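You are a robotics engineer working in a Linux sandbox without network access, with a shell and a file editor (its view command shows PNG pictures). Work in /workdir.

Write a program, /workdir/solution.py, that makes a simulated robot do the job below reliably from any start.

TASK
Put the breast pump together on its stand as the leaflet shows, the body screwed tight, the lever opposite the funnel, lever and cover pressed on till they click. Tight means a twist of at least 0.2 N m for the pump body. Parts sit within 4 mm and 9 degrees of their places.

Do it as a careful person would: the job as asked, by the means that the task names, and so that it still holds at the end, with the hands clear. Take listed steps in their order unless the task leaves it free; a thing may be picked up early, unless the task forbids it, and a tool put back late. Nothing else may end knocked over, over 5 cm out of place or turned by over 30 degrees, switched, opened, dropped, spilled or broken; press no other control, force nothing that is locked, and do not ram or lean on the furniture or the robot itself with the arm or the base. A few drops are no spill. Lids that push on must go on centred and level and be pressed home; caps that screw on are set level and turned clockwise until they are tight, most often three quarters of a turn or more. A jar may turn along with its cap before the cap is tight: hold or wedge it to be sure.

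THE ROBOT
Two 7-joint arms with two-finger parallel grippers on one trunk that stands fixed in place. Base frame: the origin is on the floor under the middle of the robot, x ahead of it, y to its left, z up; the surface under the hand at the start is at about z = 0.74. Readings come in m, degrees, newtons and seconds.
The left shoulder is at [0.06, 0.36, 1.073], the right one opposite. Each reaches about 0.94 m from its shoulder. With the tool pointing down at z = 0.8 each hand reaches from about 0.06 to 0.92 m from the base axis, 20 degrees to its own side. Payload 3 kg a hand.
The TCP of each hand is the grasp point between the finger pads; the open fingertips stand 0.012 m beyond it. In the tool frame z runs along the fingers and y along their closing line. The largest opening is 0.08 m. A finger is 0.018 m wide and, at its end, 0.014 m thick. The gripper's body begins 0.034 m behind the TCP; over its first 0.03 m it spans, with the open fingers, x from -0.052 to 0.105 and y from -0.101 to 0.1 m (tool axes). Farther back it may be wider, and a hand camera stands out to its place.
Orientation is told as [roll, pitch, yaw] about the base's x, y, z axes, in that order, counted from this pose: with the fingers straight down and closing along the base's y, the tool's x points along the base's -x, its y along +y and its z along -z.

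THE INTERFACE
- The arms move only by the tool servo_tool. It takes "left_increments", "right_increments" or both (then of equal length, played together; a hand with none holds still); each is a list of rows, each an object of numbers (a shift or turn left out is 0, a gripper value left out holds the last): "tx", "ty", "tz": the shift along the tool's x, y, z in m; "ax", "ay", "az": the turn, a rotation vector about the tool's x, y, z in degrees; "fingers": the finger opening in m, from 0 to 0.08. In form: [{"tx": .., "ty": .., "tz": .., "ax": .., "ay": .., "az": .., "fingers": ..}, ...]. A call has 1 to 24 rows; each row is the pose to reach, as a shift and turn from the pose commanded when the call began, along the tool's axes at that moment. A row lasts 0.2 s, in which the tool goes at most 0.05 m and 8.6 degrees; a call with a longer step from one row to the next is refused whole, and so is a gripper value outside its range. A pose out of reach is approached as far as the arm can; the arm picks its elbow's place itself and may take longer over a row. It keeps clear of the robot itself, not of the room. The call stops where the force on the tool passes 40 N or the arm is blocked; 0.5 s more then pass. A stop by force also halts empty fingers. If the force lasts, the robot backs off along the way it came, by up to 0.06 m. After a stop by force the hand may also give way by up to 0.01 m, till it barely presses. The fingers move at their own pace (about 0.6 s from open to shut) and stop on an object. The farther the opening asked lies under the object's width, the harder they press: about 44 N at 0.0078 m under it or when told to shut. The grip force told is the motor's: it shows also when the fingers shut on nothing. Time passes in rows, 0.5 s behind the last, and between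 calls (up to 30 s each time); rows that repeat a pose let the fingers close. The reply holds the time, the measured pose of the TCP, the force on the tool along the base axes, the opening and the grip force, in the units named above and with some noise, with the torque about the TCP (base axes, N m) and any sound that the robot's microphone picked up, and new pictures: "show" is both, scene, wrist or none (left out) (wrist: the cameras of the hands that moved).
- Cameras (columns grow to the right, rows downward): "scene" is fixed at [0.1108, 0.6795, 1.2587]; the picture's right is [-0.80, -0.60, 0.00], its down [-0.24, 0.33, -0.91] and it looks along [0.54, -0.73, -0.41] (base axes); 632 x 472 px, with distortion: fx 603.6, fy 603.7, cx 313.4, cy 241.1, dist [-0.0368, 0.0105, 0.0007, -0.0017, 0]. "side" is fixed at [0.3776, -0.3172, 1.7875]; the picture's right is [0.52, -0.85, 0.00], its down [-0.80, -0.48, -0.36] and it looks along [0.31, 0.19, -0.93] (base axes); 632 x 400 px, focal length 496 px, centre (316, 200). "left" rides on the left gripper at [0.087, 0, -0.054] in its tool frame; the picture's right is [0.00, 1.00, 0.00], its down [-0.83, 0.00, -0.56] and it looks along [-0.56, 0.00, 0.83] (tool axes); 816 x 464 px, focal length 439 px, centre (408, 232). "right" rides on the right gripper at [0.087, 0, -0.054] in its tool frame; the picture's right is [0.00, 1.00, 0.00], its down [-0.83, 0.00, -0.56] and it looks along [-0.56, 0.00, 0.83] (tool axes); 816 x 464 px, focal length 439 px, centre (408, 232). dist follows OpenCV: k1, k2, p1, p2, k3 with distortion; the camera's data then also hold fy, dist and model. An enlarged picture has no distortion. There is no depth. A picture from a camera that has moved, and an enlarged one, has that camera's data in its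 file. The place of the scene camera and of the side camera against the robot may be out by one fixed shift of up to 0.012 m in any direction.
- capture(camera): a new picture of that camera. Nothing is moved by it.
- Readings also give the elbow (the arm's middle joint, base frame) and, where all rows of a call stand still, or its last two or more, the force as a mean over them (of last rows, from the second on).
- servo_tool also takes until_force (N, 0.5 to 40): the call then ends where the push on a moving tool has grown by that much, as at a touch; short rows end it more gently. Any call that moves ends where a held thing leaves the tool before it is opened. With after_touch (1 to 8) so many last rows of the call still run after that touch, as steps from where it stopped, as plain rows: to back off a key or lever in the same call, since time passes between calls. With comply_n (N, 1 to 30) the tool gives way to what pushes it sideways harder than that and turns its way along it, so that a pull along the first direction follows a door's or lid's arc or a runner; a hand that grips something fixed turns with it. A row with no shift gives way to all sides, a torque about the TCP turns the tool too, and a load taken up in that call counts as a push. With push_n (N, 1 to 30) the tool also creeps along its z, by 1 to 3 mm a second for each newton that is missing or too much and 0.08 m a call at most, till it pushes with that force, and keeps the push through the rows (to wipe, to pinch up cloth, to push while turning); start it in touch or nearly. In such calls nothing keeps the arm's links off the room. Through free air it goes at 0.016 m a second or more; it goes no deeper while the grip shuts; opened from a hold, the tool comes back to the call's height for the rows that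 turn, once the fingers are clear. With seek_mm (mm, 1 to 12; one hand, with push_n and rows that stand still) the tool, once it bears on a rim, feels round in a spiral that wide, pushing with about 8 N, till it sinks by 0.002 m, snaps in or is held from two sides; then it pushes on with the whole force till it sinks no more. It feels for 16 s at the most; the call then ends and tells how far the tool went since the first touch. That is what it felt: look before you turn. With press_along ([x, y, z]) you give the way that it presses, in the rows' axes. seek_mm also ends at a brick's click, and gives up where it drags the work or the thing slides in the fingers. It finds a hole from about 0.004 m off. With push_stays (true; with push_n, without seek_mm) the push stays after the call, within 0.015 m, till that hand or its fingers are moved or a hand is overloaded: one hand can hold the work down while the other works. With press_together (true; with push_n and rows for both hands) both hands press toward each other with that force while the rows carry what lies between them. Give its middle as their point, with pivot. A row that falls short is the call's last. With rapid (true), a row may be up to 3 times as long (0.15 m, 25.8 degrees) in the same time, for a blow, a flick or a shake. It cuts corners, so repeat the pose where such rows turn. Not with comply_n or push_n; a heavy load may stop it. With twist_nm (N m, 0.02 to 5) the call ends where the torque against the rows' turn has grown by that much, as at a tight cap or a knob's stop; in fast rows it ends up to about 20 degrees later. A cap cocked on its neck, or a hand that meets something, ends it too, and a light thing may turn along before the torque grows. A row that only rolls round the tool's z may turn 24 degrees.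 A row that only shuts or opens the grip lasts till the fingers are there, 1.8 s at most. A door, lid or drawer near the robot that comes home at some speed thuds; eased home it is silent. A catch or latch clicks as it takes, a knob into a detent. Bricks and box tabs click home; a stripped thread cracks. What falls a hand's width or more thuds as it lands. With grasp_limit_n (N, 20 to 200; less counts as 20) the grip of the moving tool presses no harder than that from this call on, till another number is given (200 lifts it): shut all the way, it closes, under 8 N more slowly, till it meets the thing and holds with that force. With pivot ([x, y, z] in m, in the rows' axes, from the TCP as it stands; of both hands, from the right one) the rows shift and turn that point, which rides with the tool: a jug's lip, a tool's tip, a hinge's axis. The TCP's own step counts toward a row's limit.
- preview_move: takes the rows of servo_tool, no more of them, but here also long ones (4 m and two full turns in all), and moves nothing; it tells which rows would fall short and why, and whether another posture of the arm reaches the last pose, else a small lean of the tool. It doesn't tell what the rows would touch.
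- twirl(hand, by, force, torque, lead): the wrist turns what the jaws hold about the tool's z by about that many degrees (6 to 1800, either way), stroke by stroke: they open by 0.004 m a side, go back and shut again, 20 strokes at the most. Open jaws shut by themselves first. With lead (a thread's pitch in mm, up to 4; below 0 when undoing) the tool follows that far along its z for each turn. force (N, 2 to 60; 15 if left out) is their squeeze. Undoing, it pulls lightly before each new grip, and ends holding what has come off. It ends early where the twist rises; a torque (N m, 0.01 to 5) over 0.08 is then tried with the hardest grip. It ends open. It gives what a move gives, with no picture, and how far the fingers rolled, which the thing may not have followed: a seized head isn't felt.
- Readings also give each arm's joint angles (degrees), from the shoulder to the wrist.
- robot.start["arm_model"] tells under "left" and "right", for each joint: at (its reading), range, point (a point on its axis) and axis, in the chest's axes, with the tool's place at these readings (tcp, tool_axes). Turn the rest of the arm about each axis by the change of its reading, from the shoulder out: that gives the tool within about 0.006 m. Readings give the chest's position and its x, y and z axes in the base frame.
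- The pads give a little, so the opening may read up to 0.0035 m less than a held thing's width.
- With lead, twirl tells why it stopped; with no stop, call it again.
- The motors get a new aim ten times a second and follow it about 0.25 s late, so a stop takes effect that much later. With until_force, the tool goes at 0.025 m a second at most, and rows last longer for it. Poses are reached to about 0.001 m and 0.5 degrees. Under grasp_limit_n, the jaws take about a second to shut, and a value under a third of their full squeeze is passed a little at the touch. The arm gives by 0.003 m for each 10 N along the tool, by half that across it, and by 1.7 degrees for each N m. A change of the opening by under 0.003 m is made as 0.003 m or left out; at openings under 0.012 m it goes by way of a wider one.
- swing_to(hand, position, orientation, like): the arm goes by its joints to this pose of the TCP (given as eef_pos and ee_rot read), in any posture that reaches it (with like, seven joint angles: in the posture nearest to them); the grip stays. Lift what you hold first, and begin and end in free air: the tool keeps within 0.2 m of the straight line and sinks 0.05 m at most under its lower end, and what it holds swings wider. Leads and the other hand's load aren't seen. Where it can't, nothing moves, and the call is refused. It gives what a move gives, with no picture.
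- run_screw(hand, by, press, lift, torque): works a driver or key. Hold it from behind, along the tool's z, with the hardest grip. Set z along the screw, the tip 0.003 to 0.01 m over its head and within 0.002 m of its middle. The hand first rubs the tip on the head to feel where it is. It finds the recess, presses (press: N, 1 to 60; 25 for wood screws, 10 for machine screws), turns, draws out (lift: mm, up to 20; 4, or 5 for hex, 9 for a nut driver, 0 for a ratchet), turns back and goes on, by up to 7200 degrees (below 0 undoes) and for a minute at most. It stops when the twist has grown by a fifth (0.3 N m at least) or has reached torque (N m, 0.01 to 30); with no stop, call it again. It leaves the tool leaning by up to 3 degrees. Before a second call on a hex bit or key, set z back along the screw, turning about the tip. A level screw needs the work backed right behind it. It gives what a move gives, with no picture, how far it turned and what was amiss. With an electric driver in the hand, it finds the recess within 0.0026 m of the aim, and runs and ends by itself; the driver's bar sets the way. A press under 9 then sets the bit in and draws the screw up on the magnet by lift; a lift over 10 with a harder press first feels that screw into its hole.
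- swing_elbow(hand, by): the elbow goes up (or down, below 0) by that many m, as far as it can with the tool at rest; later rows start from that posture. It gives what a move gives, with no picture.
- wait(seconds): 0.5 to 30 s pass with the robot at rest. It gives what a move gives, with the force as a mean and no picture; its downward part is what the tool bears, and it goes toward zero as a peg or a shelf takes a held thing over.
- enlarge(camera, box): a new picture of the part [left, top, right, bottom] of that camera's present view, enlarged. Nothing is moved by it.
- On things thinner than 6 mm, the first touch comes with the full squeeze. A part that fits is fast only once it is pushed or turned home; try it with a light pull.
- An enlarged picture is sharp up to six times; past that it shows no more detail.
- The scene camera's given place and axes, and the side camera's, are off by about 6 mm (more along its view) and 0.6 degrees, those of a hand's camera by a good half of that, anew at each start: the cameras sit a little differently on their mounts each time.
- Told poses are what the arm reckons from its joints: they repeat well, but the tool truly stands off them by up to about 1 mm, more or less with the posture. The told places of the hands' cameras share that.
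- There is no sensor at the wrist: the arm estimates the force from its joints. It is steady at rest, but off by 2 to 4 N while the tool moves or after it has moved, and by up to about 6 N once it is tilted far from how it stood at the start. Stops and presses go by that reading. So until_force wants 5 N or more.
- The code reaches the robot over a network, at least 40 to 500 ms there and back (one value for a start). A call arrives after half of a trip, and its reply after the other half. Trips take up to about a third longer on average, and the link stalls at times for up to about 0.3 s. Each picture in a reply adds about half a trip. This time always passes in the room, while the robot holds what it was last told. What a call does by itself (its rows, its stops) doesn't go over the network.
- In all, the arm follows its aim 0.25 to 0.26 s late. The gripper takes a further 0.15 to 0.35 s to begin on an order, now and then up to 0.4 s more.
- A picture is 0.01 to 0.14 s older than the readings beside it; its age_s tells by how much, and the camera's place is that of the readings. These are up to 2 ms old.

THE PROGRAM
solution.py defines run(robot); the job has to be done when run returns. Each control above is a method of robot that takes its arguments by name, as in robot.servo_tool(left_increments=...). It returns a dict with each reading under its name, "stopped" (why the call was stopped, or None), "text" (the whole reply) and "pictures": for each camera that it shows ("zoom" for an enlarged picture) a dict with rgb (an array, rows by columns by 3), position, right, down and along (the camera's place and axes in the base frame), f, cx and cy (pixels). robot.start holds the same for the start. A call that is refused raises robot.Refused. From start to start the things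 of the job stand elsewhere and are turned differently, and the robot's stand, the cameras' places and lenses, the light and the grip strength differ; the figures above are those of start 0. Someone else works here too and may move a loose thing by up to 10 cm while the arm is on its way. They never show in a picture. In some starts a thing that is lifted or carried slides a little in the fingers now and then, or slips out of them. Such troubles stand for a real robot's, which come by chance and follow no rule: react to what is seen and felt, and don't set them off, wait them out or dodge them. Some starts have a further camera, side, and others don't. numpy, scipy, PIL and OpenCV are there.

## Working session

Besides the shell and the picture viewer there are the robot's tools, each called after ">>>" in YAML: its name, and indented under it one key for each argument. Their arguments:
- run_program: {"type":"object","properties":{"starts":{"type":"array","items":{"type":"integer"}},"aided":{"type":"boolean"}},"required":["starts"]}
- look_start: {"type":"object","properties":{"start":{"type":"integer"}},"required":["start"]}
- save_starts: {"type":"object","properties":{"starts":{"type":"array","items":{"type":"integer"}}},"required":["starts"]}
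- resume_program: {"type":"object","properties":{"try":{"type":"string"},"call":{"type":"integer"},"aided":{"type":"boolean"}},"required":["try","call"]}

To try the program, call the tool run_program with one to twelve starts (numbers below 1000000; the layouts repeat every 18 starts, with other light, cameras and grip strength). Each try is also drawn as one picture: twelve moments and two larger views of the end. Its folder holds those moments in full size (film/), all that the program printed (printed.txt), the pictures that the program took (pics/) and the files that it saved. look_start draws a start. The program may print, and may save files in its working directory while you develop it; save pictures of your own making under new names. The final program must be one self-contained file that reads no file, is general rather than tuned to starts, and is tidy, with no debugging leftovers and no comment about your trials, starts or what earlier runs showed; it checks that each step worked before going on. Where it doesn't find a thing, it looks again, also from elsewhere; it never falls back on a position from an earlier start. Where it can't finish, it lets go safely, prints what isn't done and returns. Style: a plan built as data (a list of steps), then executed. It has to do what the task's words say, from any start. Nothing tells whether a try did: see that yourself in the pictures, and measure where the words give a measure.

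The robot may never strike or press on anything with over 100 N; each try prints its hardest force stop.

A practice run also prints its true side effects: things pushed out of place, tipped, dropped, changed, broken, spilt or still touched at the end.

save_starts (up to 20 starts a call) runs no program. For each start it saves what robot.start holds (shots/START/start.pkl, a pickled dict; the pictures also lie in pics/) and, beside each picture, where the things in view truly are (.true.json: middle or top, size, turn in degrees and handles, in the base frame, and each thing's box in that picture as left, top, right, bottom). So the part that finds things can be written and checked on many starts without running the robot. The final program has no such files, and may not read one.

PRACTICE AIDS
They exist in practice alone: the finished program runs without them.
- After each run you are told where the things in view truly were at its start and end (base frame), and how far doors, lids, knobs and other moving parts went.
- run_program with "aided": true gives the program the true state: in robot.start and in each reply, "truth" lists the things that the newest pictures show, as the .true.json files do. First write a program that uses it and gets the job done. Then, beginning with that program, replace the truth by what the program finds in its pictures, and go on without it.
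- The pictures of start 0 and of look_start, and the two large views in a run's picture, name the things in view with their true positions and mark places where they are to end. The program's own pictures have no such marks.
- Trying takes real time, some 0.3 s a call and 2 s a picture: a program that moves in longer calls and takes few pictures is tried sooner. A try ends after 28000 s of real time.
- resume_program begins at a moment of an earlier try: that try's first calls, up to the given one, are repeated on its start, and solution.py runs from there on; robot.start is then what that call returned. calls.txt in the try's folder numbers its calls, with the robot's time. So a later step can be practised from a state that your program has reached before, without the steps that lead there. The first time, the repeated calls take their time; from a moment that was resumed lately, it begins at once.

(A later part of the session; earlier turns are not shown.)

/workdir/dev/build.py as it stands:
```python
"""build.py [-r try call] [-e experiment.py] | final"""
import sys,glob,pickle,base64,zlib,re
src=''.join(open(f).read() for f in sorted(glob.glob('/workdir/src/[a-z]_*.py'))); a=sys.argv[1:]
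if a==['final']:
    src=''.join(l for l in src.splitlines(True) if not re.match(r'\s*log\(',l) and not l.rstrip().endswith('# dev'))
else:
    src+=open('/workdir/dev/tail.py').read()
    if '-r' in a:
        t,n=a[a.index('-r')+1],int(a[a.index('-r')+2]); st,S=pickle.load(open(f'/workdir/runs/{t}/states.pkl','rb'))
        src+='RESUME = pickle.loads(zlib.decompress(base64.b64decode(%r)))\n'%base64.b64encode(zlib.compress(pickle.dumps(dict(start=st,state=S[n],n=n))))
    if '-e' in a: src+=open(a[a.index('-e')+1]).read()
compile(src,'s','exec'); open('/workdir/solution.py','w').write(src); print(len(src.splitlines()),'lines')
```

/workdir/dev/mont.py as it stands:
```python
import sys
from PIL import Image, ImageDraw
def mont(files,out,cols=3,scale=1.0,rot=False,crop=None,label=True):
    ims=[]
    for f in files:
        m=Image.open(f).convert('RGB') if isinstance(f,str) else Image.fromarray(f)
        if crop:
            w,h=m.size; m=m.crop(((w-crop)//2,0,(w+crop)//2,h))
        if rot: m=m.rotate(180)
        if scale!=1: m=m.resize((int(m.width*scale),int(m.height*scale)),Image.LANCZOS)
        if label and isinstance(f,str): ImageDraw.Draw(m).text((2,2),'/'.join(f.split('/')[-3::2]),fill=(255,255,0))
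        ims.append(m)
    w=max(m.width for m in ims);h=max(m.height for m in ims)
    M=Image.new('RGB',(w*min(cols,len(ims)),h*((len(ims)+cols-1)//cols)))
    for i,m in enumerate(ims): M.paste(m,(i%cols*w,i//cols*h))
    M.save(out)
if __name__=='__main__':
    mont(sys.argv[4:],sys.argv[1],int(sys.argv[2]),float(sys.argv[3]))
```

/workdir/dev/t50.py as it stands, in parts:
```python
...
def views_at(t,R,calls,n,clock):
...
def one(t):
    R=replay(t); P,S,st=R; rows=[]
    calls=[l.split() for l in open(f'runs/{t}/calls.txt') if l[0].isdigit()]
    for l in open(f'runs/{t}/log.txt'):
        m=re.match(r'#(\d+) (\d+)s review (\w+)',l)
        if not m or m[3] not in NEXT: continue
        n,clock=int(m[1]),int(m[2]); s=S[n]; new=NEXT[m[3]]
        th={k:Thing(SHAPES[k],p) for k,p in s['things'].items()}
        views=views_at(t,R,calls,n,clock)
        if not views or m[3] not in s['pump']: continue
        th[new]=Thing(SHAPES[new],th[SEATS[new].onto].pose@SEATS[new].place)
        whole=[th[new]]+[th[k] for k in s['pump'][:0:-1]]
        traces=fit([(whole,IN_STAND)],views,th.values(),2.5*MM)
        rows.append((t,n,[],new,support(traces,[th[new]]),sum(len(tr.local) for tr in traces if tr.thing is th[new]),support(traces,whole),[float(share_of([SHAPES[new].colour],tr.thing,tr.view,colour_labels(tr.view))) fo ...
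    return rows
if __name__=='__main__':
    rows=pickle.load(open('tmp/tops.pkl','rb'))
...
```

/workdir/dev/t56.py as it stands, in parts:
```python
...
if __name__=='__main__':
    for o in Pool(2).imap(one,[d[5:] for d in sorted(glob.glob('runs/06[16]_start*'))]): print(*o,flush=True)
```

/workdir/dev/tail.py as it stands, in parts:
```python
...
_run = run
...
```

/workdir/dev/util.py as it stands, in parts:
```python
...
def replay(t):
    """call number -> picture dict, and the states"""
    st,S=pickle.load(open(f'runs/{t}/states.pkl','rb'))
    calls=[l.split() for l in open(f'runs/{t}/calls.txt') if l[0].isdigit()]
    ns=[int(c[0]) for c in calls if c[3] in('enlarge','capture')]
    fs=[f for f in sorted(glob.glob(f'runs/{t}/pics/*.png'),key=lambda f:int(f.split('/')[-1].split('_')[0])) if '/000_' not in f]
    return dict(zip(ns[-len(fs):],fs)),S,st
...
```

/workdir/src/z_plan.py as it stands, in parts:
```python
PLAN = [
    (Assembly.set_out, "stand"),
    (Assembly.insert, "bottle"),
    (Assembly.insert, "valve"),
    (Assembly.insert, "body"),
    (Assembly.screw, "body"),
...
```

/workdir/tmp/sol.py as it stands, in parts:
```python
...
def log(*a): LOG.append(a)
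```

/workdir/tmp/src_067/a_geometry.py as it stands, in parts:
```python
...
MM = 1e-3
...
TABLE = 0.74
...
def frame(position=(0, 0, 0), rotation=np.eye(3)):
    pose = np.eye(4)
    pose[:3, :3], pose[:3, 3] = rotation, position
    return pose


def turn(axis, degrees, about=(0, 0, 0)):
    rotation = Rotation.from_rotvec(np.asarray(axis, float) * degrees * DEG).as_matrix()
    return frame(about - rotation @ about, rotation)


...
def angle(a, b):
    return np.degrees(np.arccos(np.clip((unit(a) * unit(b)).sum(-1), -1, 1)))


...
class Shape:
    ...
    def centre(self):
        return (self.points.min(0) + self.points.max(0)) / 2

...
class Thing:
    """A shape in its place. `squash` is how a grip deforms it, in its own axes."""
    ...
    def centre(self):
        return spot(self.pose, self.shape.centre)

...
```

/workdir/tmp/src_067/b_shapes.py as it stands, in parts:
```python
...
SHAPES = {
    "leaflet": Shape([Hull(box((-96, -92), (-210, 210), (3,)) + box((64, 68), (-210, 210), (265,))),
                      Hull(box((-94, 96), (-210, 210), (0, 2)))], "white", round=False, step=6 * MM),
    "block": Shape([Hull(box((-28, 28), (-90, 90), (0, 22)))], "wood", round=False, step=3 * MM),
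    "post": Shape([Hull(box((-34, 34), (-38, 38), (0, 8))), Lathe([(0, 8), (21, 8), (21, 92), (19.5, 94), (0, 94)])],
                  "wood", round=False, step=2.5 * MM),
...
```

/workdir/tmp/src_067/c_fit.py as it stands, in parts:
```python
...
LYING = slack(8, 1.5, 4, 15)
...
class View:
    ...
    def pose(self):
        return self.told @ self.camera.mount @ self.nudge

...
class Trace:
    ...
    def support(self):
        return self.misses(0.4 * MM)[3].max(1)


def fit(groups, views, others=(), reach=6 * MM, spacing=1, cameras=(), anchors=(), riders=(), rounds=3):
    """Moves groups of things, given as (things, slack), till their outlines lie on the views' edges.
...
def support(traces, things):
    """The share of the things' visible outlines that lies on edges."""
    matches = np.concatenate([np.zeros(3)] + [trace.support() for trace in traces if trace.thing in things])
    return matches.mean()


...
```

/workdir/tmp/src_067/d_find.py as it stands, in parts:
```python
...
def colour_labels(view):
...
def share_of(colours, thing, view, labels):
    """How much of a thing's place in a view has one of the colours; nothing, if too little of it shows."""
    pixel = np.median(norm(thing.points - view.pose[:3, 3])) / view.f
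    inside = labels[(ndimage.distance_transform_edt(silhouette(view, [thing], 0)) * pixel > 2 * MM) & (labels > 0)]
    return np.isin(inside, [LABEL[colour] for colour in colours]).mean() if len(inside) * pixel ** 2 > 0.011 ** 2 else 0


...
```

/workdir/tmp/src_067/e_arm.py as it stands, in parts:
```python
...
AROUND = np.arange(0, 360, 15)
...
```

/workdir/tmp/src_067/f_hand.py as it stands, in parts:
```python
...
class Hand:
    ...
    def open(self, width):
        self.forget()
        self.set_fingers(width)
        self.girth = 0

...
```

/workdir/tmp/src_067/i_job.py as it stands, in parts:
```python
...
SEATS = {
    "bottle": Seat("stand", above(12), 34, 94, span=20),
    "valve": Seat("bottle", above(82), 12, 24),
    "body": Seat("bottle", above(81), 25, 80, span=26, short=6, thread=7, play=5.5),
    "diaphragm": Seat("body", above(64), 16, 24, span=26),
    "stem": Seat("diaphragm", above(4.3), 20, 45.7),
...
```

View /workdir/tmp/a.png

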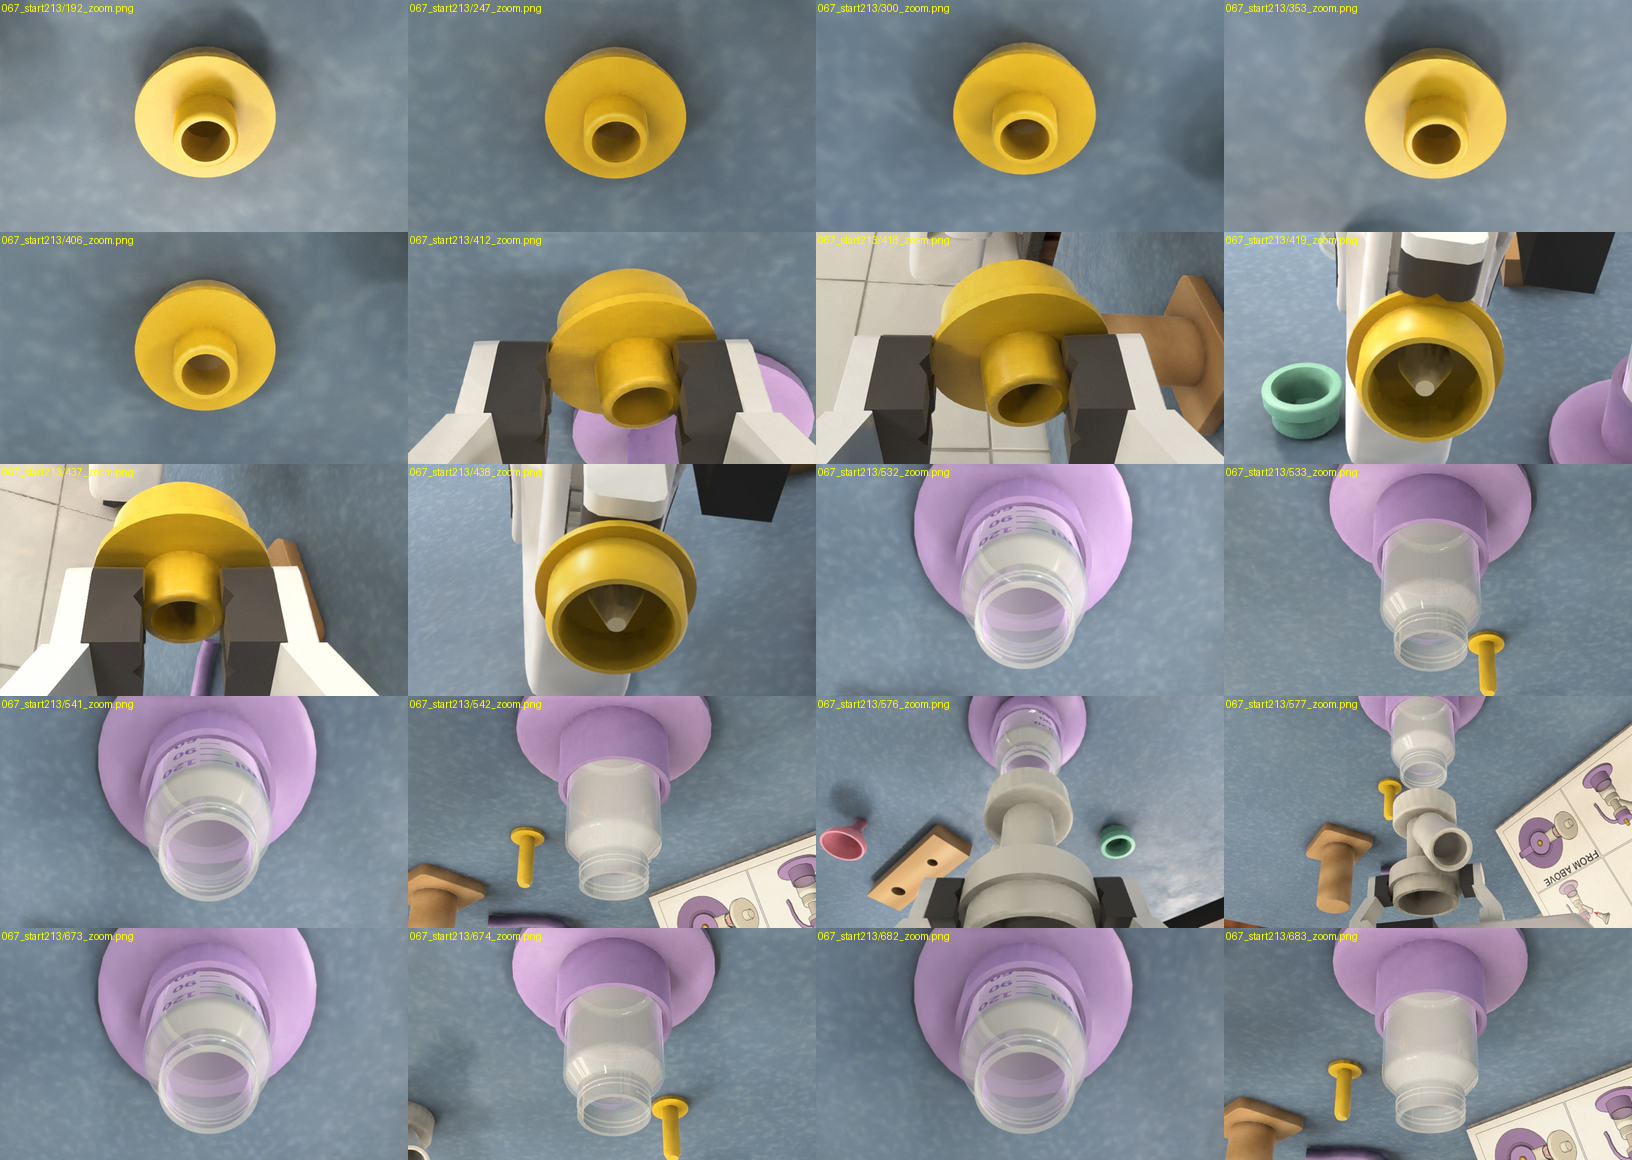

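```bash
cd /workdir && cat > dev/x10.py <<'EOF'
def EXPERIMENT(robot):
    global ATTEMPTS
    ATTEMPTS = 3
    del PLAN[3:]
    _run(robot)
EOF
python3 dev/build.py -e dev/x10.py
```

```text
2327 lines
```

>>> run_program:
  starts: [213]
  aided: true

```text
start 213: the program ran to its end; ended at 364 s after 237 calls; force stops 0; side effects: none; picture: runs/068_start213/film.png
truly, at the start (base frame, m): pump stand middle [0.687, -0.054, 0.763], turned -152.0 degrees; collecting bottle middle [0.5, -0.26, 0.787], turned 24.0 degrees; pump valve middle [0.506, -0.08, 0.752], turned 74.0 degrees; pump diaphragm middle [0.462, -0.014, 0.752], turned 25.0 degrees; pump stem middle [0.692, -0.179, 0.763], turned -75.0 degrees; pump funnel middle [0.488, 0.1, 0.769], turned 149.0 degrees; funnel cushion middle [0.71, 0.205, 0.762], turned -59.0 degrees; pump body middle [0.737, 0.095, 0.76], turned 101.0 degrees; pump lever middle [0.827, -0.339, 0.761], turned 137.0 degrees; funnel cover middle [0.773, 0.335, 0.752], turned -59.0 degrees; funnel block middle [0.61, 0.225, 0.751], turned -90.0 degrees; lever post middle [0.69, -0.32, 0.787], turned -90.0 degrees; leaflet middle [0.947, 0.022, 0.873], turned -91.0 degrees
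truly, at the end (base frame, m): pump stand middle [0.65, -0.04, 0.763], turned -145.0 degrees; collecting bottle middle [0.65, -0.041, 0.799], turned 39.0 degrees; pump valve middle [0.65, -0.041, 0.846], turned 83.0 degrees; pump diaphragm middle [0.462, -0.014, 0.752], turned 25.0 degrees; pump stem middle [0.692, -0.179, 0.763], turned -75.0 degrees; pump funnel middle [0.488, 0.1, 0.769], turned 149.0 degrees; funnel cushion middle [0.71, 0.205, 0.762], turned -59.0 degrees; pump body middle [0.737, 0.095, 0.76], turned 101.0 degrees; pump lever middle [0.827, -0.339, 0.761], turned 137.0 degrees; funnel cover middle [0.773, 0.335, 0.752], turned -59.0 degrees
Setback: the left hand didn't get hold of a part
Setback: the left hand didn't get hold of a part
The pump is put together.
```

```bash
cd /workdir && cat runs/068_start213/log.txt | cut -c1-700
```

```text
#40 41s find ((leaflet (0.662 0.891) True))
#40 41s find ((block (0.755 0.967) True) (post (0.475 0.965) True) (stand (0.539 0.963) True))
#40 41s find ((bottle (0.517 0.844) True) (valve (0.488 0.921) False) (valve (0.385 0.872) False) (valve (0.517 0.893) True) (body (0.595 0.921) True) (diaphragm (0.477 0.932) True) (stem (0.587 0.907) True) (lever (0.556 0.898) True) (funnel (0.389 0.893) False) (cushion (0.561 0.975) True) (cover (0.593 0.934) True))
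#40 41s find ((funnel (0.391 0.892) False) (funnel (0.372 0.89) False) (funnel (0.395 0.889) True) (funnel (0.389 0.892) False) (funnel (0.355 0.871) False) (funnel (0.351 0.885) False))
#40 41s find ()
#40 41s survey leaflet(946 23 875 1) block(611 226 751 0) stand(687 -53 764 0) post(690 -319 788 1) cushion(711 206 763 0) cover(774 335 753 0) body(738 96 760 88) stem(693 -178 763 0) lever(827 -339 760 93) valve(507 -79 753 180) diaphragm(463 -13 752 0) bottle(501 -259 787 0) funnel(489 101 770 3) (([-0 0 0] [-0.2 0.02 0.29]) ([-0 -0 0] [0.18 -0.49 0.43]))
#40 41s STEP set_out stand 0
#40 41s spot [0.65 -0.04 0.74] [0.69 -0.05 0.76]
#40 41s fetch stand right 0.259 0.064 [-0 -0 38.5] [0 0 -1] (0.139 0.0921)
#44 75s inspect 0.698 [687 -53.8 764.4] v044.jpg
#47 80s grip 63 64 [0.09 0.14 0.05] 31.7
#50 82s in hand 0.762 [-0.07 -0.03 -0.17] [0.58 -0.37 0] v050.jpg
#54 88s push 4.17 0 give 1.48 [-3.8 -1.1 4.2] 63
#60 91s inspect 0.694 [650.1 -39.8 764.1] v060.jpg
#60 91s STEP insert bottle 0
#60 91s fetch bottle left 0.489 0.037 [0 0 92] [-0 -0 -1] (0.118 0.0696)
#66 103s inspect 0.781 [502 -260 787.3] v066.jpg
#69 108s grip 33.6 37 [-0.17 -0.35 0.01] 31
#72 111s in hand 0.67 [-0.56 0.37 1.34] [-0.48 0.19 0] v072.jpg
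#74 115s watch right 0.579 (0.579 [0.6 -0.24 1.01] [-0 -20.7 75])
#79 120s in hand 0.603 [-0.59 0.62 -0.97] [0.44 0.11 -0] v079.jpg
#79 120s measure (0.69) pump [0.9 0 2.4] [0.01 -0.1 0] 0.102 hold [0.34 -0.67 1.32] v079.jpg
#79 120s last stand 0.688 (0.752 0.911)
#79 120s line up [0.9 -0.7 -7.7] [-0.67 -0.08 0]
#82 122s in hand 0.629 [0.56 -0.09 0.98] [-0.2 -0.03 0] v082.jpg
#82 122s measure (0.714) pump [0.27 -0.06 0.26] [0.03 -0.08 -0] 0.186 hold [-0.21 0.59 -0.7] v082.jpg
#82 122s last stand 0.707 (0.751 0.869)
#82 122s line up [-0.18 -0.15 -0.05] [-0.1 0.03 -0]
#84 127s push -0.899 0 give -0.228 [-0.2 0.2 -0.9] 33.6
#85 128s push 2.74 0.999 give 1.05 [0.3 0.3 2.7] 33.6
#86 130s push 3.7 0.999 give 2.13 [0.6 -0.6 3.7] 33.6
#87 131s push 5.81 1.1 give 2.79 [-0.5 0.3 5.8] 33.6
#87 131s pushed 0 [-1.6 1.1 0.3]
#90 132s in hand 0.655 [0.6 1.6 0.2] [0.56 -0.24 0] v090.jpg
#90 132s measure (0.733) pump [0 0.02 -0.46] [-0.09 -0.03 -0] 0.219 hold [1.7 0.2 0.2] v090.jpg
#90 132s seen [-1.34 0.78 0.68]
#93 136s watch right 0.276 (0.276 [0.65 -0.24 0.99] [-0 -20.7 90])
#97 138s review bottle 0.69 (0.726) [-1.45 1.17 0.08] 0.862 v097.jpg
#98 138s TRUTH (stand [650 -40 763] -145 0) (bottle [650 -41 799] 39 0) (body [737 95 760] 101 89)
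#98 138s STEP insert valve 0
#98 138s fetch valve left 6.45 0.0304 [0 0 -2] [-0 -0 1] (0.168 0.117)
#103 146s inspect 0.507 [508.3 -80.5 752.8] v103.jpg
#106 152s grip 14.7 30.4 [0.13 -0.41 -0.66] 31.6
#107 153s SETBACK the left hand didn't get hold of a part
#149 202s find ((leaflet (0.64 0.898) True))
#149 202s find ((block (0.71 0.965) True) (post (0.457 0.962) True) (stand (0.446 0.924) True))
#149 202s find ((valve (0.486 0.915) False) (valve (0.37 0.899) False) (valve (0.52 0.887) True) (body (0.599 0.918) True) (diaphragm (0.489 0.929) True) (stem (0.6 0.908) True) (lever (0.55 0.862) True) (funnel (0.395 0.891) False) (cushion (0.555 0.972) True) (cover (0.594 0.936) True))
#149 202s find ((funnel (0.395 0.89) False) (funnel (0.39 0.893) False) (funnel (0.4 0.893) True) (funnel (0.399 0.89) False))
#149 202s find ()
#149 202s survey leaflet(947 23 873 0) block(611 226 751 0) post(691 -320 787 0) stand(651 -40 763 0) bottle(650 -41 799 0) cover(775 335 752 0) cushion(711 206 762 0) body(738 96 761 88) stem(693 -179 763 0) diaphragm(463 -14 752 0) lever(827 -339 760 93) valve(508 -79 752 180) funnel(489 100 772 3) (([-0 0 0] [-0.2 0.02 0.29]) ([-0 -0 0] [0.18 -0.49 0.43]))
#149 202s STEP insert valve 1
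#149 202s fetch valve left 6.46 0.0304 [-0 0 -2] [0 -0 1] (0.17 0.117)
#153 237s inspect 0.528 [507.5 -79.9 752.6] v153.jpg
#156 243s grip 14.7 30.4 [-0.17 -0.35 -0.71] 32
#157 244s SETBACK the left hand didn't get hold of a part
#199 294s find ((leaflet (0.648 0.898) True))
#199 294s find ((block (0.715 0.966) True) (post (0.469 0.962) True) (stand (0.442 0.924) True))
#199 294s find ((valve (0.493 0.92) True) (valve (0.336 0.884) False) (valve (0.516 0.891) False) (body (0.597 0.919) True) (diaphragm (0.492 0.932) True) (stem (0.591 0.906) True) (lever (0.551 0.865) True) (funnel (0.393 0.899) False) (cushion (0.555 0.971) True) (cover (0.598 0.933) True))
#199 294s find ((funnel (0.392 0.899) False) (funnel (0.386 0.897) False) (funnel (0.401 0.895) True))
#199 294s find ()
#199 294s survey leaflet(947 23 873 0) block(611 226 751 0) post(691 -320 787 0) stand(651 -40 763 0) bottle(651 -41 799 0) cover(775 335 752 0) cushion(711 206 762 0) body(738 96 761 88) stem(693 -179 763 0) diaphragm(463 -14 752 0) lever(827 -339 760 93) valve(511 -83 752 0) funnel(489 100 772 3) (([-0 0 0] [-0.2 0.02 0.29]) ([-0 -0 0] [0.18 -0.49 0.43]))
#199 294s STEP insert valve 2
#199 294s fetch valve right 0.447 0.016 [-0 -0 27] [0 0 -1] (0.169 0.117)
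#203 328s inspect 0.844 [510.5 -82.8 752.1] v203.jpg
#206 333s grip 14.3 16 [-0.14 -0.04 0.09] 32.2
#209 335s in hand 0.785 [0.19 0.38 -0.4] [0.3 -0.05 -0] v209.jpg
#212 339s watch left 0.331 (0.331 [0.65 0.16 1.04] [-0 -20.7 -90])
#217 343s in hand 0.737 [-0.17 -0.21 0] [-0.21 -0.16 -0] v217.jpg
#217 343s measure (0.713) pump [-0.97 0.5 -0.3] [0.15 -0.01 -0] 0.217 hold [0.47 0.17 -0.14] v217.jpg
#217 343s last bottle 0.683 (0.797 0.847)
#217 343s line up [-0.5 0.6 -12.1] [0.25 0.09 0]
#220 345s in hand 0.736 [0.64 0.25 0.03] [0.17 -0.1 0] v220.jpg
#220 345s measure (0.733) pump [0.18 0.17 -0.19] [-0.01 -0.01 -0] 0.219 hold [-0.25 -0.45 -0.22] v220.jpg
#220 345s last bottle 0.723 (0.713 0.78)
#220 345s line up [-0.02 0.16 0.34] [0.13 0.04 0]
#222 348s push -0.303 0 give 0.139 [0.1 0.7 -0.3] 14.3
#223 350s push 2.82 1.1 give 1.12 [-0.6 0.3 2.8] 14.3
#224 351s push 4.27 1 give 2.27 [-1.2 -0.1 4.3] 14.3
#224 351s pushed 0 [-0.84 0.63 0.09]
#227 352s in hand 0.793 [-0.24 0.58 0.67] [0.34 0.06 0.01] v227.jpg
#227 352s measure (0.771) pump [-0.13 -0.11 0.37] [-0.17 0.17 -0] 0.0303 hold [-0.12 0.55 -0.85] v227.jpg
#227 352s seen [-0.09 0.2 0.36]
#230 356s watch left 0.152 (0.152 [0.65 0.16 1.04] [-0 -20.7 -90])
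#232 356s review valve 0.778 (0.712) [-0.16 0.38 0.47] 0 v232.jpg
#233 356s TRUTH (bottle [650 -41 799] 39 0) (valve [650 -41 846] 83 0) (body [737 95 760] 101 89)
#237 364s END real 351 cpu 128
```

```bash
cd /workdir && cat > dev/t57.py <<'EOF'
from util import *
from t50 import views_at
import re,collections
from multiprocessing import Pool
def one(t):
    R=replay(t); P,S,st=R; rows=[]
    calls=[l.split() for l in open(f'runs/{t}/calls.txt') if l[0].isdigit()]
    for l in open(f'runs/{t}/log.txt'):
        m=re.match(r'#(\d+) (\d+)s review (\w+)',l)
        if not m: continue
        n,clock=int(m[1]),int(m[2]); s=S[n]
        if m[3] not in s['things']: continue
        part=Thing(SHAPES[m[3]],s['things'][m[3]]); views=views_at(t,R,calls,n,clock)
        if views: rows.append((m[3],t,n,[float(round(share_of([part.shape.colour],part,v,colour_labels(v)),2)) for v in views]))
    return rows
if __name__=='__main__':
    ts=[d[5:] for d in sorted(glob.glob('runs/06[16]_start*')+glob.glob('runs/05[1-4]_start*'))]
    rows=sum(Pool(2).map(one,ts),[])
    for name in SEATS:
        r=[x for x in rows if x[0]==name]
        print(name,len(r),'first',sorted(x[3][0] for x in r)[:6],'max',sorted(max(x[3]) for x in r)[:6],np.median([x[3][0] for x in r]))
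    D=collections.defaultdict(list)
    for t in ts:
        for l in open(f'runs/{t}/log.txt'):
            w=l.split()
            if w[2:3]==['fetch']: name=w[3]
            if w[2:3]==['inspect']: D[name].append(float(w[3]))
    for k,v in D.items(): print(k,len(v),[x for x in sorted(v) if x>.3][:8],np.percentile(v,[25,50,75]))
EOF
timeout 570 python3 dev/t57.py
```

```text
bottle 72 first [0.61, 0.67, 0.69, 0.78, 0.8, 0.81] max [0.67, 0.69, 0.7, 0.78, 0.8, 0.81] 0.88
valve 72 first [0.51, 0.63, 0.68, 0.69, 0.76, 0.8] max [0.67, 0.8, 0.8, 0.81, 0.82, 0.82] 0.985
body 144 first [0.98, 0.99, 0.99, 0.99, 0.99, 0.99] max [1.0, 1.0, 1.0, 1.0, 1.0, 1.0] 1.0
diaphragm 72 first [0.89, 0.9, 0.9, 0.9, 0.9, 0.9] max [0.89, 0.9, 0.9, 0.9, 0.9, 0.9] 0.99
stem 72 first [0.64, 0.64, 0.65, 0.66, 0.66, 0.67] max [0.64, 0.64, 0.65, 0.66, 0.66, 0.67] 0.78
lever 75 first [0.79, 0.83, 0.84, 0.85, 0.85, 0.85] max [0.88, 0.89, 0.89, 0.89, 0.89, 0.89] 0.87
funnel 86 first [0.61, 0.72, 0.73, 0.74, 0.81, 0.82] max [0.81, 0.84, 0.86, 0.88, 0.88, 0.89] 0.95
cushion 80 first [0.0, 0.0, 0.89, 0.89, 0.9, 0.91] max [0.0, 0.0, 0.89, 0.89, 0.9, 0.91] 0.99
cover 88 first [1.0, 1.0, 1.0, 1.0, 1.0, 1.0] max [1.0, 1.0, 1.0, 1.0, 1.0, 1.0] 1.0
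stand 132 [0.597, 0.603, 0.634, 0.636, 0.644, 0.649, 0.657, 0.658] [0.68 0.7  0.72]
bottle 76 [0.597, 0.618, 0.677, 0.699, 0.702, 0.703, 0.705, 0.714] [0.73 0.77 0.79]
valve 77 [0.744, 0.752, 0.773, 0.779, 0.783, 0.783, 0.783, 0.784] [0.8  0.82 0.84]
body 75 [0.714, 0.716, 0.718, 0.726, 0.727, 0.731, 0.732, 0.733] [0.77 0.79 0.81]
diaphragm 76 [0.725, 0.727, 0.731, 0.74, 0.743, 0.743, 0.743, 0.752] [0.79 0.82 0.84]
stem 73 [0.711, 0.726, 0.738, 0.741, 0.755, 0.768, 0.774, 0.774] [0.79 0.81 0.83]
lever 82 [0.605, 0.686, 0.712, 0.719, 0.724, 0.729, 0.755, 0.758] [0.8  0.83 0.85]
funnel 83 [0.546, 0.596, 0.629, 0.648, 0.672, 0.676, 0.68, 0.683] [0.75 0.78 0.8 ]
cushion 83 [0.752, 0.758, 0.764, 0.768, 0.778, 0.781, 0.782, 0.79] [0.84 0.86 0.88]
cover 74 [0.767, 0.772, 0.779, 0.783, 0.785, 0.785, 0.789, 0.79] [0.81 0.83 0.86]
```

```bash
cd /workdir && grep "review cushion" runs/06[16]_start*/log.txt runs/05[1-4]_start*/log.txt | awk '$5<0.6' | cut -c1-170; cat > dev/t58.py <<'EOF'
from util import *
from t50 import views_at
import re,collections
from multiprocessing import Pool
def one(t):
    R=replay(t); P,S,st=R; rows=[]
    calls=[l.split() for l in open(f'runs/{t}/calls.txt') if l[0].isdigit()]
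    for l in open(f'runs/{t}/log.txt'):
        w=l.split()
        if w[2:3]==['fetch']: name=w[3]
        if w[2:3]!=['inspect'] or float(w[3])<0.4: continue
        n,clock=int(w[0][1:]),int(w[1][:-1]); s=S[n]
        th={k:Thing(SHAPES[k],p) for k,p in s['things'].items()}
        views=views_at(t,R,calls,n,clock)[-1:]
        if not views or name not in th: continue
        part=th[name]; true=part.pose; foot=frame(np.r_[part.centre[:2],TABLE]); best=(0,0)
        for rest in part.shape.rests:
            for spin in ([0] if part.shape.round and abs(rest[2,2])>0.999 else AROUND[::2]):
                part.pose=foot@turn(Z,spin)@rest
                f=support(fit([([part],LYING)],views,th.values(),6*MM),[part])
                a=angle(part.pose[:3,2],true[:3,2])
                if a>25 and f>best[0]: best=(round(float(f),2),int(a))
        rows.append((name,best,float(w[3]),t,n))
    return rows
if __name__=='__main__':
    ts=[d[5:] for d in sorted(glob.glob('runs/06[16]_start*'))]
    rows=sum(Pool(2).map(one,ts),[])
    for name in ['stand']+list(SEATS):
        r=sorted([x for x in rows if x[0]==name],key=lambda x:-x[1][0])
        print(name,len(r),[(x[1],x[2]) for x in r[:5]],'least margin',min(x[2]-x[1][0] for x in r))
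EOF
timeout 575 python3 dev/t58.py
```

```text
runs/051_start133/log.txt:#582 982s review cushion 0 (0.544 0 [-1.4 0.9 5]) [-0 0 0] 0 v582.jpg
runs/051_start133/log.txt:#586 995s review cushion 0 (0.512 0 [-1.2 1.1 4.9]) [-0 0 0] 0 v586.jpg
runs/051_start133/log.txt:#590 1003s review cushion 0 (0.523 0 [-1.2 0.9 4.8]) [0 0 0] 0 v590.jpg
stand 43 [((0.35, 131), 0.701), ((0.34, 130), 0.716), ((0.34, 128), 0.728), ((0.33, 133), 0.704), ((0.33, 133), 0.762)] least margin 0.324
bottle 25 [((0.44, 179), 0.754), ((0.42, 179), 0.831), ((0.41, 179), 0.722), ((0.41, 179), 0.781), ((0.39, 179), 0.767)] least margin 0.312
valve 25 [((0.58, 179), 0.853), ((0.57, 179), 0.85), ((0.57, 179), 0.876), ((0.57, 179), 0.858), ((0.57, 179), 0.844)] least margin 0.23299999999999998
body 24 [((0.39, 177), 0.827), ((0.38, 177), 0.773), ((0.29, 175), 0.736), ((0.27, 176), 0.809), ((0.25, 173), 0.79)] least margin 0.393
diaphragm 25 [((0.46, 176), 0.791), ((0.45, 175), 0.815), ((0.45, 176), 0.858), ((0.44, 175), 0.82), ((0.44, 175), 0.764)] least margin 0.301
stem 24 [((0.31, 176), 0.821), ((0.29, 176), 0.824), ((0.28, 176), 0.806), ((0.26, 178), 0.846), ((0.25, 179), 0.821)] least margin 0.5109999999999999
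lever 26 [((0.28, 85), 0.763), ((0.24, 89), 0.823), ((0.23, 74), 0.808), ((0.22, 138), 0.861), ((0.22, 86), 0.686)] least margin 0.4660000000000001
funnel 26 [((0.23, 69), 0.821), ((0.22, 69), 0.844), ((0.21, 71), 0.801), ((0.2, 73), 0.79), ((0.2, 70), 0.826)] least margin 0.571
cushion 28 [((0.3, 105), 0.8), ((0.29, 71), 0.8), ((0.18, 57), 0.882), ((0.18, 100), 0.809), ((0.17, 62), 0.883)] least margin 0.5
cover 24 [((0.38, 150), 0.868), ((0.3, 151), 0.852), ((0.3, 151), 0.882), ((0.29, 150), 0.842), ((0.29, 151), 0.852)] least margin 0.488
```

```bash
cd /workdir && ls && wc -l src/*.py && cat src/g_scene.py
```

```text
dev
pics
runs
shots
solution.py
src
start0
tmp
   328 src/a_geometry.py
    58 src/b_shapes.py
   182 src/c_fit.py
   184 src/d_find.py
   232 src/e_arm.py
   191 src/f_hand.py
   267 src/g_scene.py
   223 src/h_fetch.py
   536 src/i_job.py
    51 src/z_plan.py
  2252 total
# ------------------------------------------------------------------ the bench: what is where, and ways through it

REST = (0.40, 0.44, 1.13)
# Places to look from, for the left hand: x, y, pitch and yaw. The right hand mirrors them.
LOOKOUTS = [(0.38, 0.2, 8, 0), (0.6, 0.2, 10, 70), (0.72, 0.3, 0, 5), (0.68, 0.5, 5, -30), (0.52, 0.52, 8, -90),
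            (0.6, 0.24, 12, -125)]
MORE_LOOKOUTS = [(0.4, 0.25, 10, -75), (0.3, 0.18, 20, -15), (0.33, 0.42, 10, 20), (0.42, 0.4, 5, 95),
                 (0.72, 0.42, 0, 45), (0.72, 0.5, 0, -75)]
OUTWARD = sorted(range(-168, 181, 12), key=abs)
# What is sought, how, and the least merit of a match. What is still missing at the end may have fallen over.
SEARCHES = [(["leaflet"], resting_poses, 1.05), (["block", "post", "stand"], resting_poses, 1.05),
            (list(SHAPES), resting_poses, 1.3), (list(SHAPES), tumbled_poses, 1.0)]


class Bench:
    def __init__(self, robot):
        self.robot, self.clicks, self.surveyed = robot, 0, False
        self.things, self.pump, self.table_top, self.alarms = {}, [], None, []
        self.hands = left, right = [Hand(self.call, name, robot.start) for name in ("left", "right")]
        left.other, right.other = right, left

    def call(self, control, **arguments):
        try:
            reply = getattr(self.robot, control)(**arguments)
        except self.robot.Refused as refusal:
            raise Refusal(f"{control} was refused: {refusal}") from refusal
        if "out of reach" in reply["text"] and not reply["stopped"]:
            reply["stopped"] = "out of reach"
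        for hand in self.hands if "left_eef_pos" in reply else ():
            hand.read(reply)
            if reply["stopped"]:
                hand.aim = hand.tool
        self.clicks += any(sound in reply["text"].partition("heard")[2] for sound in ("snap", "click"))
        if "left the tool" in (reply["stopped"] or ""):
            self.call("wait", seconds=1)
        for hand in self.hands:
            if hand.load and hand.width < 0.25 * hand.girth:
                raise self.lost(hand.load, "has slipped out of the fingers")
        return reply

    def lost(self, part, how):
        """Forgets where a part is, and returns the setback."""
        name = next(name for name, thing in self.things.items() if thing is part)
        self.surveyed = False
        if name not in self.pump:
            del self.things[name]
        for hand in self.hands:
            if hand.load is part:
                hand.forget()
                hand.girth = min(hand.girth, hand.width)
        return Setback(f"the {name} {how}")

    def first_alarm(self, thing):
        """Notes that a thing seems gone. If it was found at that place again after an earlier alarm, it isn't."""
        self.alarms.append(thing.centre)
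        return sum(norm(thing.centre - place) < 5 * MM for place in self.alarms) == 1

    def cloud(self, *without):
        """Points on all that stands on the table."""
        skipped = list(without) + [hand.load for hand in self.hands]
        return np.vstack([np.zeros((1, 3))] + [thing.points for thing in self.things.values() if thing not in skipped])

    def inland(self, points):
        """How far points are from the table's edge."""
        cells = (np.atleast_2d(points)[:, :2] - CORNER) / CELL
        return ndimage.map_coordinates(self.table_top, cells.T[::-1], order=0)

    def built(self, first=0):
        return [self.things[name] for name in self.pump[first:]]

    # -------------------------------------------------------------- moving

    def clearances(self, hand, path, obstacles):
        """For each posture, the room round the arm, its gripper and its load."""
        hull = hand.hull()
        points = np.concatenate([hand.arm.spheres(path), carry(hand.arm.tools(path), hull)], axis=1)
        room = np.minimum(obstacles.query(points, distance_upper_bound=0.13)[0], points[..., 2] - TABLE)
        return np.minimum((room - np.r_[Arm.RADII, np.zeros(len(hull))]).min(1), 0.06)

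    def waypoints(self, hand, ends):
        """The two postures, some near each of them, and the hand's rest."""
        arm, tools = hand.arm, hand.arm.tools(ends)
        shifted = [arm.solve(poses, ends)[0] for distance in (0.06, 0.13, 0.2, 0.28)
                   for poses in (frame(distance * Z) @ tools, backed(tools, distance))]
        bent = [np.clip(ends + bend * np.eye(7)[k], arm.low, arm.high) for k in (0, 1, 3, 4, 5) for bend in (-15, 15)]
        return np.vstack([ends, *shifted, *bent, arm.solve(self.rest(hand)[None])[0]])

    def way(self, hand, joints):
        """The corners of a short and clear path to a posture, or None. A leg is checked once it looks best."""
        obstacles = cKDTree(np.vstack([thinned(self.cloud(), 8 * MM), hand.other.cloud()]))
        stops = self.waypoints(hand, np.array([hand.joints, joints]))
        at_ends = self.clearances(hand, stops[:2], obstacles).min()
        needed = min(0.035, at_ends - 0.2 * abs(at_ends) - 3 * MM)
        costs, checked = 20 + norm(stops - stops[:, None]), set()
        while True:
            route, following = [0], dijkstra(costs, indices=1, return_predecessors=True)[1]
            while following[route[-1]] >= 0:
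                route.append(following[route[-1]])
            legs = {tuple(sorted(leg)) for leg in zip(route, route[1:])} - checked
            if not legs:
                return stops[route[1:]] if route[1:] else None
            checked |= legs
            for a, b in legs:
                room = self.clearances(hand, between(stops[a], stops[b], 3), obstacles)
                costs[[a, b], [b, a]] += 300 * np.maximum(0.045 - room, 0).sum() if room.min() >= needed else np.inf

    def first_clear(self, hand, postures, costs):
        """The index of the cheapest posture to which there is a clear way, or None."""
        good = [k for k in np.argsort(costs)[:10] if costs[k] < costs.min() + 5]
        return next((k for k in good if self.way(hand, postures[k]) is not None), None)

    def travel(self, hand, goal, joints=None, opening=None):
        """Takes a hand to a pose, clear of everything. The other hand makes way if it has to and may."""
        (joints,), (awkward,) = hand.arm.solve(goal[None], joints)
        if not np.isfinite(awkward):
            raise Setback(f"a place is out of the {hand.name} arm's reach")
        reaching = hand.cloud([joints, hand.arm.behind(goal, joints, -HOVER)[1]])
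        crowded = cKDTree(hand.other.cloud()).query(reaching)[0].min() < 0.06
        path = self.way(hand, joints)
        if (crowded or path is None) and not hand.other.busy:
            was_busy, hand.busy = hand.busy, True
            self.travel(hand.other, self.rest(hand.other))
            hand.busy, path = was_busy, self.way(hand, joints)
        if path is None:
            raise Setback(f"no clear way for the {hand.name} arm")
        for stop in path:
            hand.go(stop)
        hand.move(goal, opening=opening)

    def rest(self, hand):
        return tool_pose(np.multiply(REST, (1, hand.side, 1)))

    def appraise(self, hand, tools, openings, costs, cloud, least=2.5 * MM, run_up=0.045, hover=HOVER):
        """Adds to each pose's cost what it takes to come at it along the tool's z. Also gives the postures before."""
        joints, costs = np.zeros((len(tools), 7)), costs + np.zeros(len(tools))
        openings, obstacles = np.broadcast_to(openings, len(tools)), cKDTree(cloud)
        apart = norm(cloud - tools[:, :3, 3].mean(0))
        near = np.vstack([cloud[apart < 0.08], thinned(cloud[(apart >= 0.08) & (apart < 0.235 + run_up)], 7 * MM)])

        def charge(live, room, floor, scale):
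            costs[live] += np.where(room > floor, np.exp((floor - np.maximum(room, floor)) / scale), np.inf)

        for mishap in hand.mishaps:
            costs += 5 * (np.abs((tools - mishap)[:, :3] * (1, 1, 1, 25)).max((1, 2)) < 0.5)
        live = np.isfinite(costs)
        for room, floor, scale in zip(table_room(tools[live], openings[live]), (2 * MM, 7 * MM), (2 * MM, 8 * MM)):
            charge(live, room, floor, scale)
        live = np.isfinite(costs)
        there, awkward = hand.arm.solve(tools[live])
        joints[live], before = hand.arm.solve(backed(tools[live], hover), there)
        costs[live] += (awkward + before) / 2
        spheres = hand.arm.spheres(there)
        room = np.min([obstacles.query(spheres, distance_upper_bound=0.12)[0], spheres[..., 2] - TABLE,
                       norm(spheres - hand.other.arm.points[0]) - Arm.RADII[0] - 0.04], axis=0)
        charge(live, (room - Arm.RADII).min(1), 5 * MM, 0.01)
        for back in np.arange(0, run_up, 0.022):
            live = np.isfinite(costs)
            tips, palm = finger_room(backed(tools[live], back), openings[live], near)
            charge(live, tips, least, 2 * max(least, 0) + MM)
            charge(live, palm, least + 3 * MM, 8 * MM)
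        return joints, costs

    # -------------------------------------------------------------- looking

    def tour(self, lookouts):
        views = []
        for x, y, pitch, yaw in lookouts:
            for hand in self.hands:
                lookout = tool_pose((x, y * hand.side, 1.15), (0, pitch, yaw * hand.side))
                if np.isfinite(hand.arm.solve(lookout[None])[1][0]):
                    self.travel(hand, lookout, opening=0.08)
                    views.append(hand.look())
        return views

    def survey(self):
        """Finds everything anew. The first survey also settles how the cameras sit on the hands."""
        first, views = not self.things, self.tour(LOOKOUTS)
        anchors = [(pad, hand.zoom(pad.points)) for hand in self.hands
                   for pad in fingers(hand.tool, hand.width, PAD)] if first else []
        if not self.recognise(views, anchors):
            self.recognise(views + self.tour(MORE_LOOKOUTS), anchors)
        self.surveyed = True

    def recognise(self, views, anchors):
        cameras, before = [hand.camera for hand in self.hands] if anchors else [], self.things
        if anchors:
            fit([], [view for _, view in anchors], reach=10 * MM, cameras=cameras, anchors=anchors, rounds=4)
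            for view in views:
                view.play = slack(2, 2, 0.3, 0.3)
        overview, found = Overview(views), {}
        unmoved = {name: thing for name, thing in before.items() if not overview.misses(thing)}
        for names, guesses, least in SEARCHES:
            missing = [name for name in names if name not in found]
            found |= find(missing, guesses, least, overview, list(found.values()))
            if self.pump and names[-1] == "stand":
                self.follow_stand(found.get("stand"), views)
                found |= {name: before[name] for name in self.pump if overview.misses(before[name]) < 2}
            if anchors and missing and len(found) > 2:
                for view in views:
                    view.play = POSTURE
                fit([([thing], resting_slack(thing)) for thing in found.values()], views, reach=8 * MM, spacing=2,
                    cameras=cameras, anchors=anchors)
        found |= find(self.pump[1:][-1:], tumbled_poses, 1.3, overview, list(found.values()))
        fallen = [name in found and norm(found[name].centre - before[name].centre) > 0.03 for name in self.pump]
        del self.pump[(fallen + [True]).index(True):]
        self.things = {name: thing for name, thing in (unmoved | found).items()
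                       if thing.points[:, 2].min() < TABLE + 0.04}
        self.things |= {name: before[name] for name in self.pump}
        self.table_top = ndimage.distance_transform_edt(overview.top) * CELL
        log("survey", {n: (t.centre * 1000).round().tolist() + [round(angle(t.pose[:3, 2], Z))] for n, t in found.items()}, [difference(np.eye(4), h.camera.mount) for h in self.hands])
        return len(self.things) == len(SHAPES)

    def follow_stand(self, seen, views):
        """Finds what is built again, where the stand has been seen."""
        stand, *column = self.built()
        stand.pose = frame(np.r_[(seen or stand).centre[:2], TABLE])
        if column:
            foot = column[0].pose
            spun = [upright(foot) @ turn(Z, spin) for spin in (OUTWARD if "body" in self.pump else [0])]
            changes = frame((stand.centre - foot[:3, 3]) * (1, 1, 0)) @ [foot, *spun] @ inv(foot)
            refit(column, IN_STAND, views, [stand], changes, enough=1)

    def close_views(self, hands, points):
        return [hand.zoom(points, 10 * MM, POSTURE if k else FIXED) for k, hand in enumerate(hands)]

    def inspect(self, hand, part):
        """Takes a close look at a part and at what is round it. Tells whether it lies as expected."""
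        view, expected = hand.look(), part.pose
        labels = colour_labels(view)
        for thing in self.things.values():
            if thing is not part and vanished(thing, view, labels) and self.first_alarm(thing):
                log("changed", shot([view], list(self.things.values()), self))
                raise self.lost(thing, "has been moved")
        view, foot = hand.zoom(part.points), frame(np.r_[part.centre[:2], TABLE])
        other_rests = [foot @ turn(Z, spin) @ rest @ inv(part.pose) for rest in part.shape.rests
                       for spin in ([0] if part.shape.round and abs(rest[2, 2]) > 0.999 else AROUND[::2])]
        found = refit([part], resting_slack(part), [view], self.things.values(), nudges(4 * MM))
        if found < 0.5:
            found = refit([part], LYING, [view], self.things.values(), nudges(10 * MM) + other_rests)
        log("inspect", found, part.centre * 1000, shot([view], [part], self))
        if found < 0.38:
            raise self.lost(part, "isn't where it was")
        return close_to(expected, part.pose, 8, 15)

    def watch(self, hand, points, worker_joints, earlier_views):
        """Brings a free hand's camera to where it sees some points past the other arm. Tells if it could."""
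        target, worker = points.mean(0), hand.other
        tools = np.array([frame(target) @ turn(Z, around) @ turn(Y, 90 + slope) @ turn(Z, 90) @ frame(-distance * Z)
                          @ inv(hand.eye) for around in AROUND for slope in (15, 25, 35) for distance in (0.3, 0.37)])
        joints, costs = hand.arm.solve(tools)
        live = np.flatnonzero(np.isfinite(costs))
        room = self.clearances(hand, joints[live], cKDTree(np.vstack([self.cloud(), worker.cloud(worker_joints)])))
        costs[live[room < 0.05]] = np.inf
        working = worker.arm.tools(worker_joints[:1])[0]
        for k in np.flatnonzero(np.isfinite(costs)):
            eye = (tools[k] @ hand.eye)[:3, 3]
            hidden = np.any([thing.hides(points[::25], eye) for thing in gripper(working, worker.width)], axis=0)
            costs[k] += 5 * hidden.mean() + 2 * (unit(eye - target) @ unit((working @ worker.eye)[:3, 3] - target)) ** 2
            costs[k] += 10 * sum(angle(eye - target, view.pose[:3, 3] - target) < 30 for view in earlier_views)
            costs[k] += np.abs(joints[k] - hand.joints).max() / 200
        best = self.first_clear(hand, joints, costs)
        log("watch", hand.name, costs.min(), best is not None and (costs[best], tools[best][:3, 3], tool_angles(tools[best])))
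        if best is not None and not close_to(hand.tool, tools[best], 25, 4):
            self.travel(hand, tools[best], joints[best], 0.08)
        return best is not None
```

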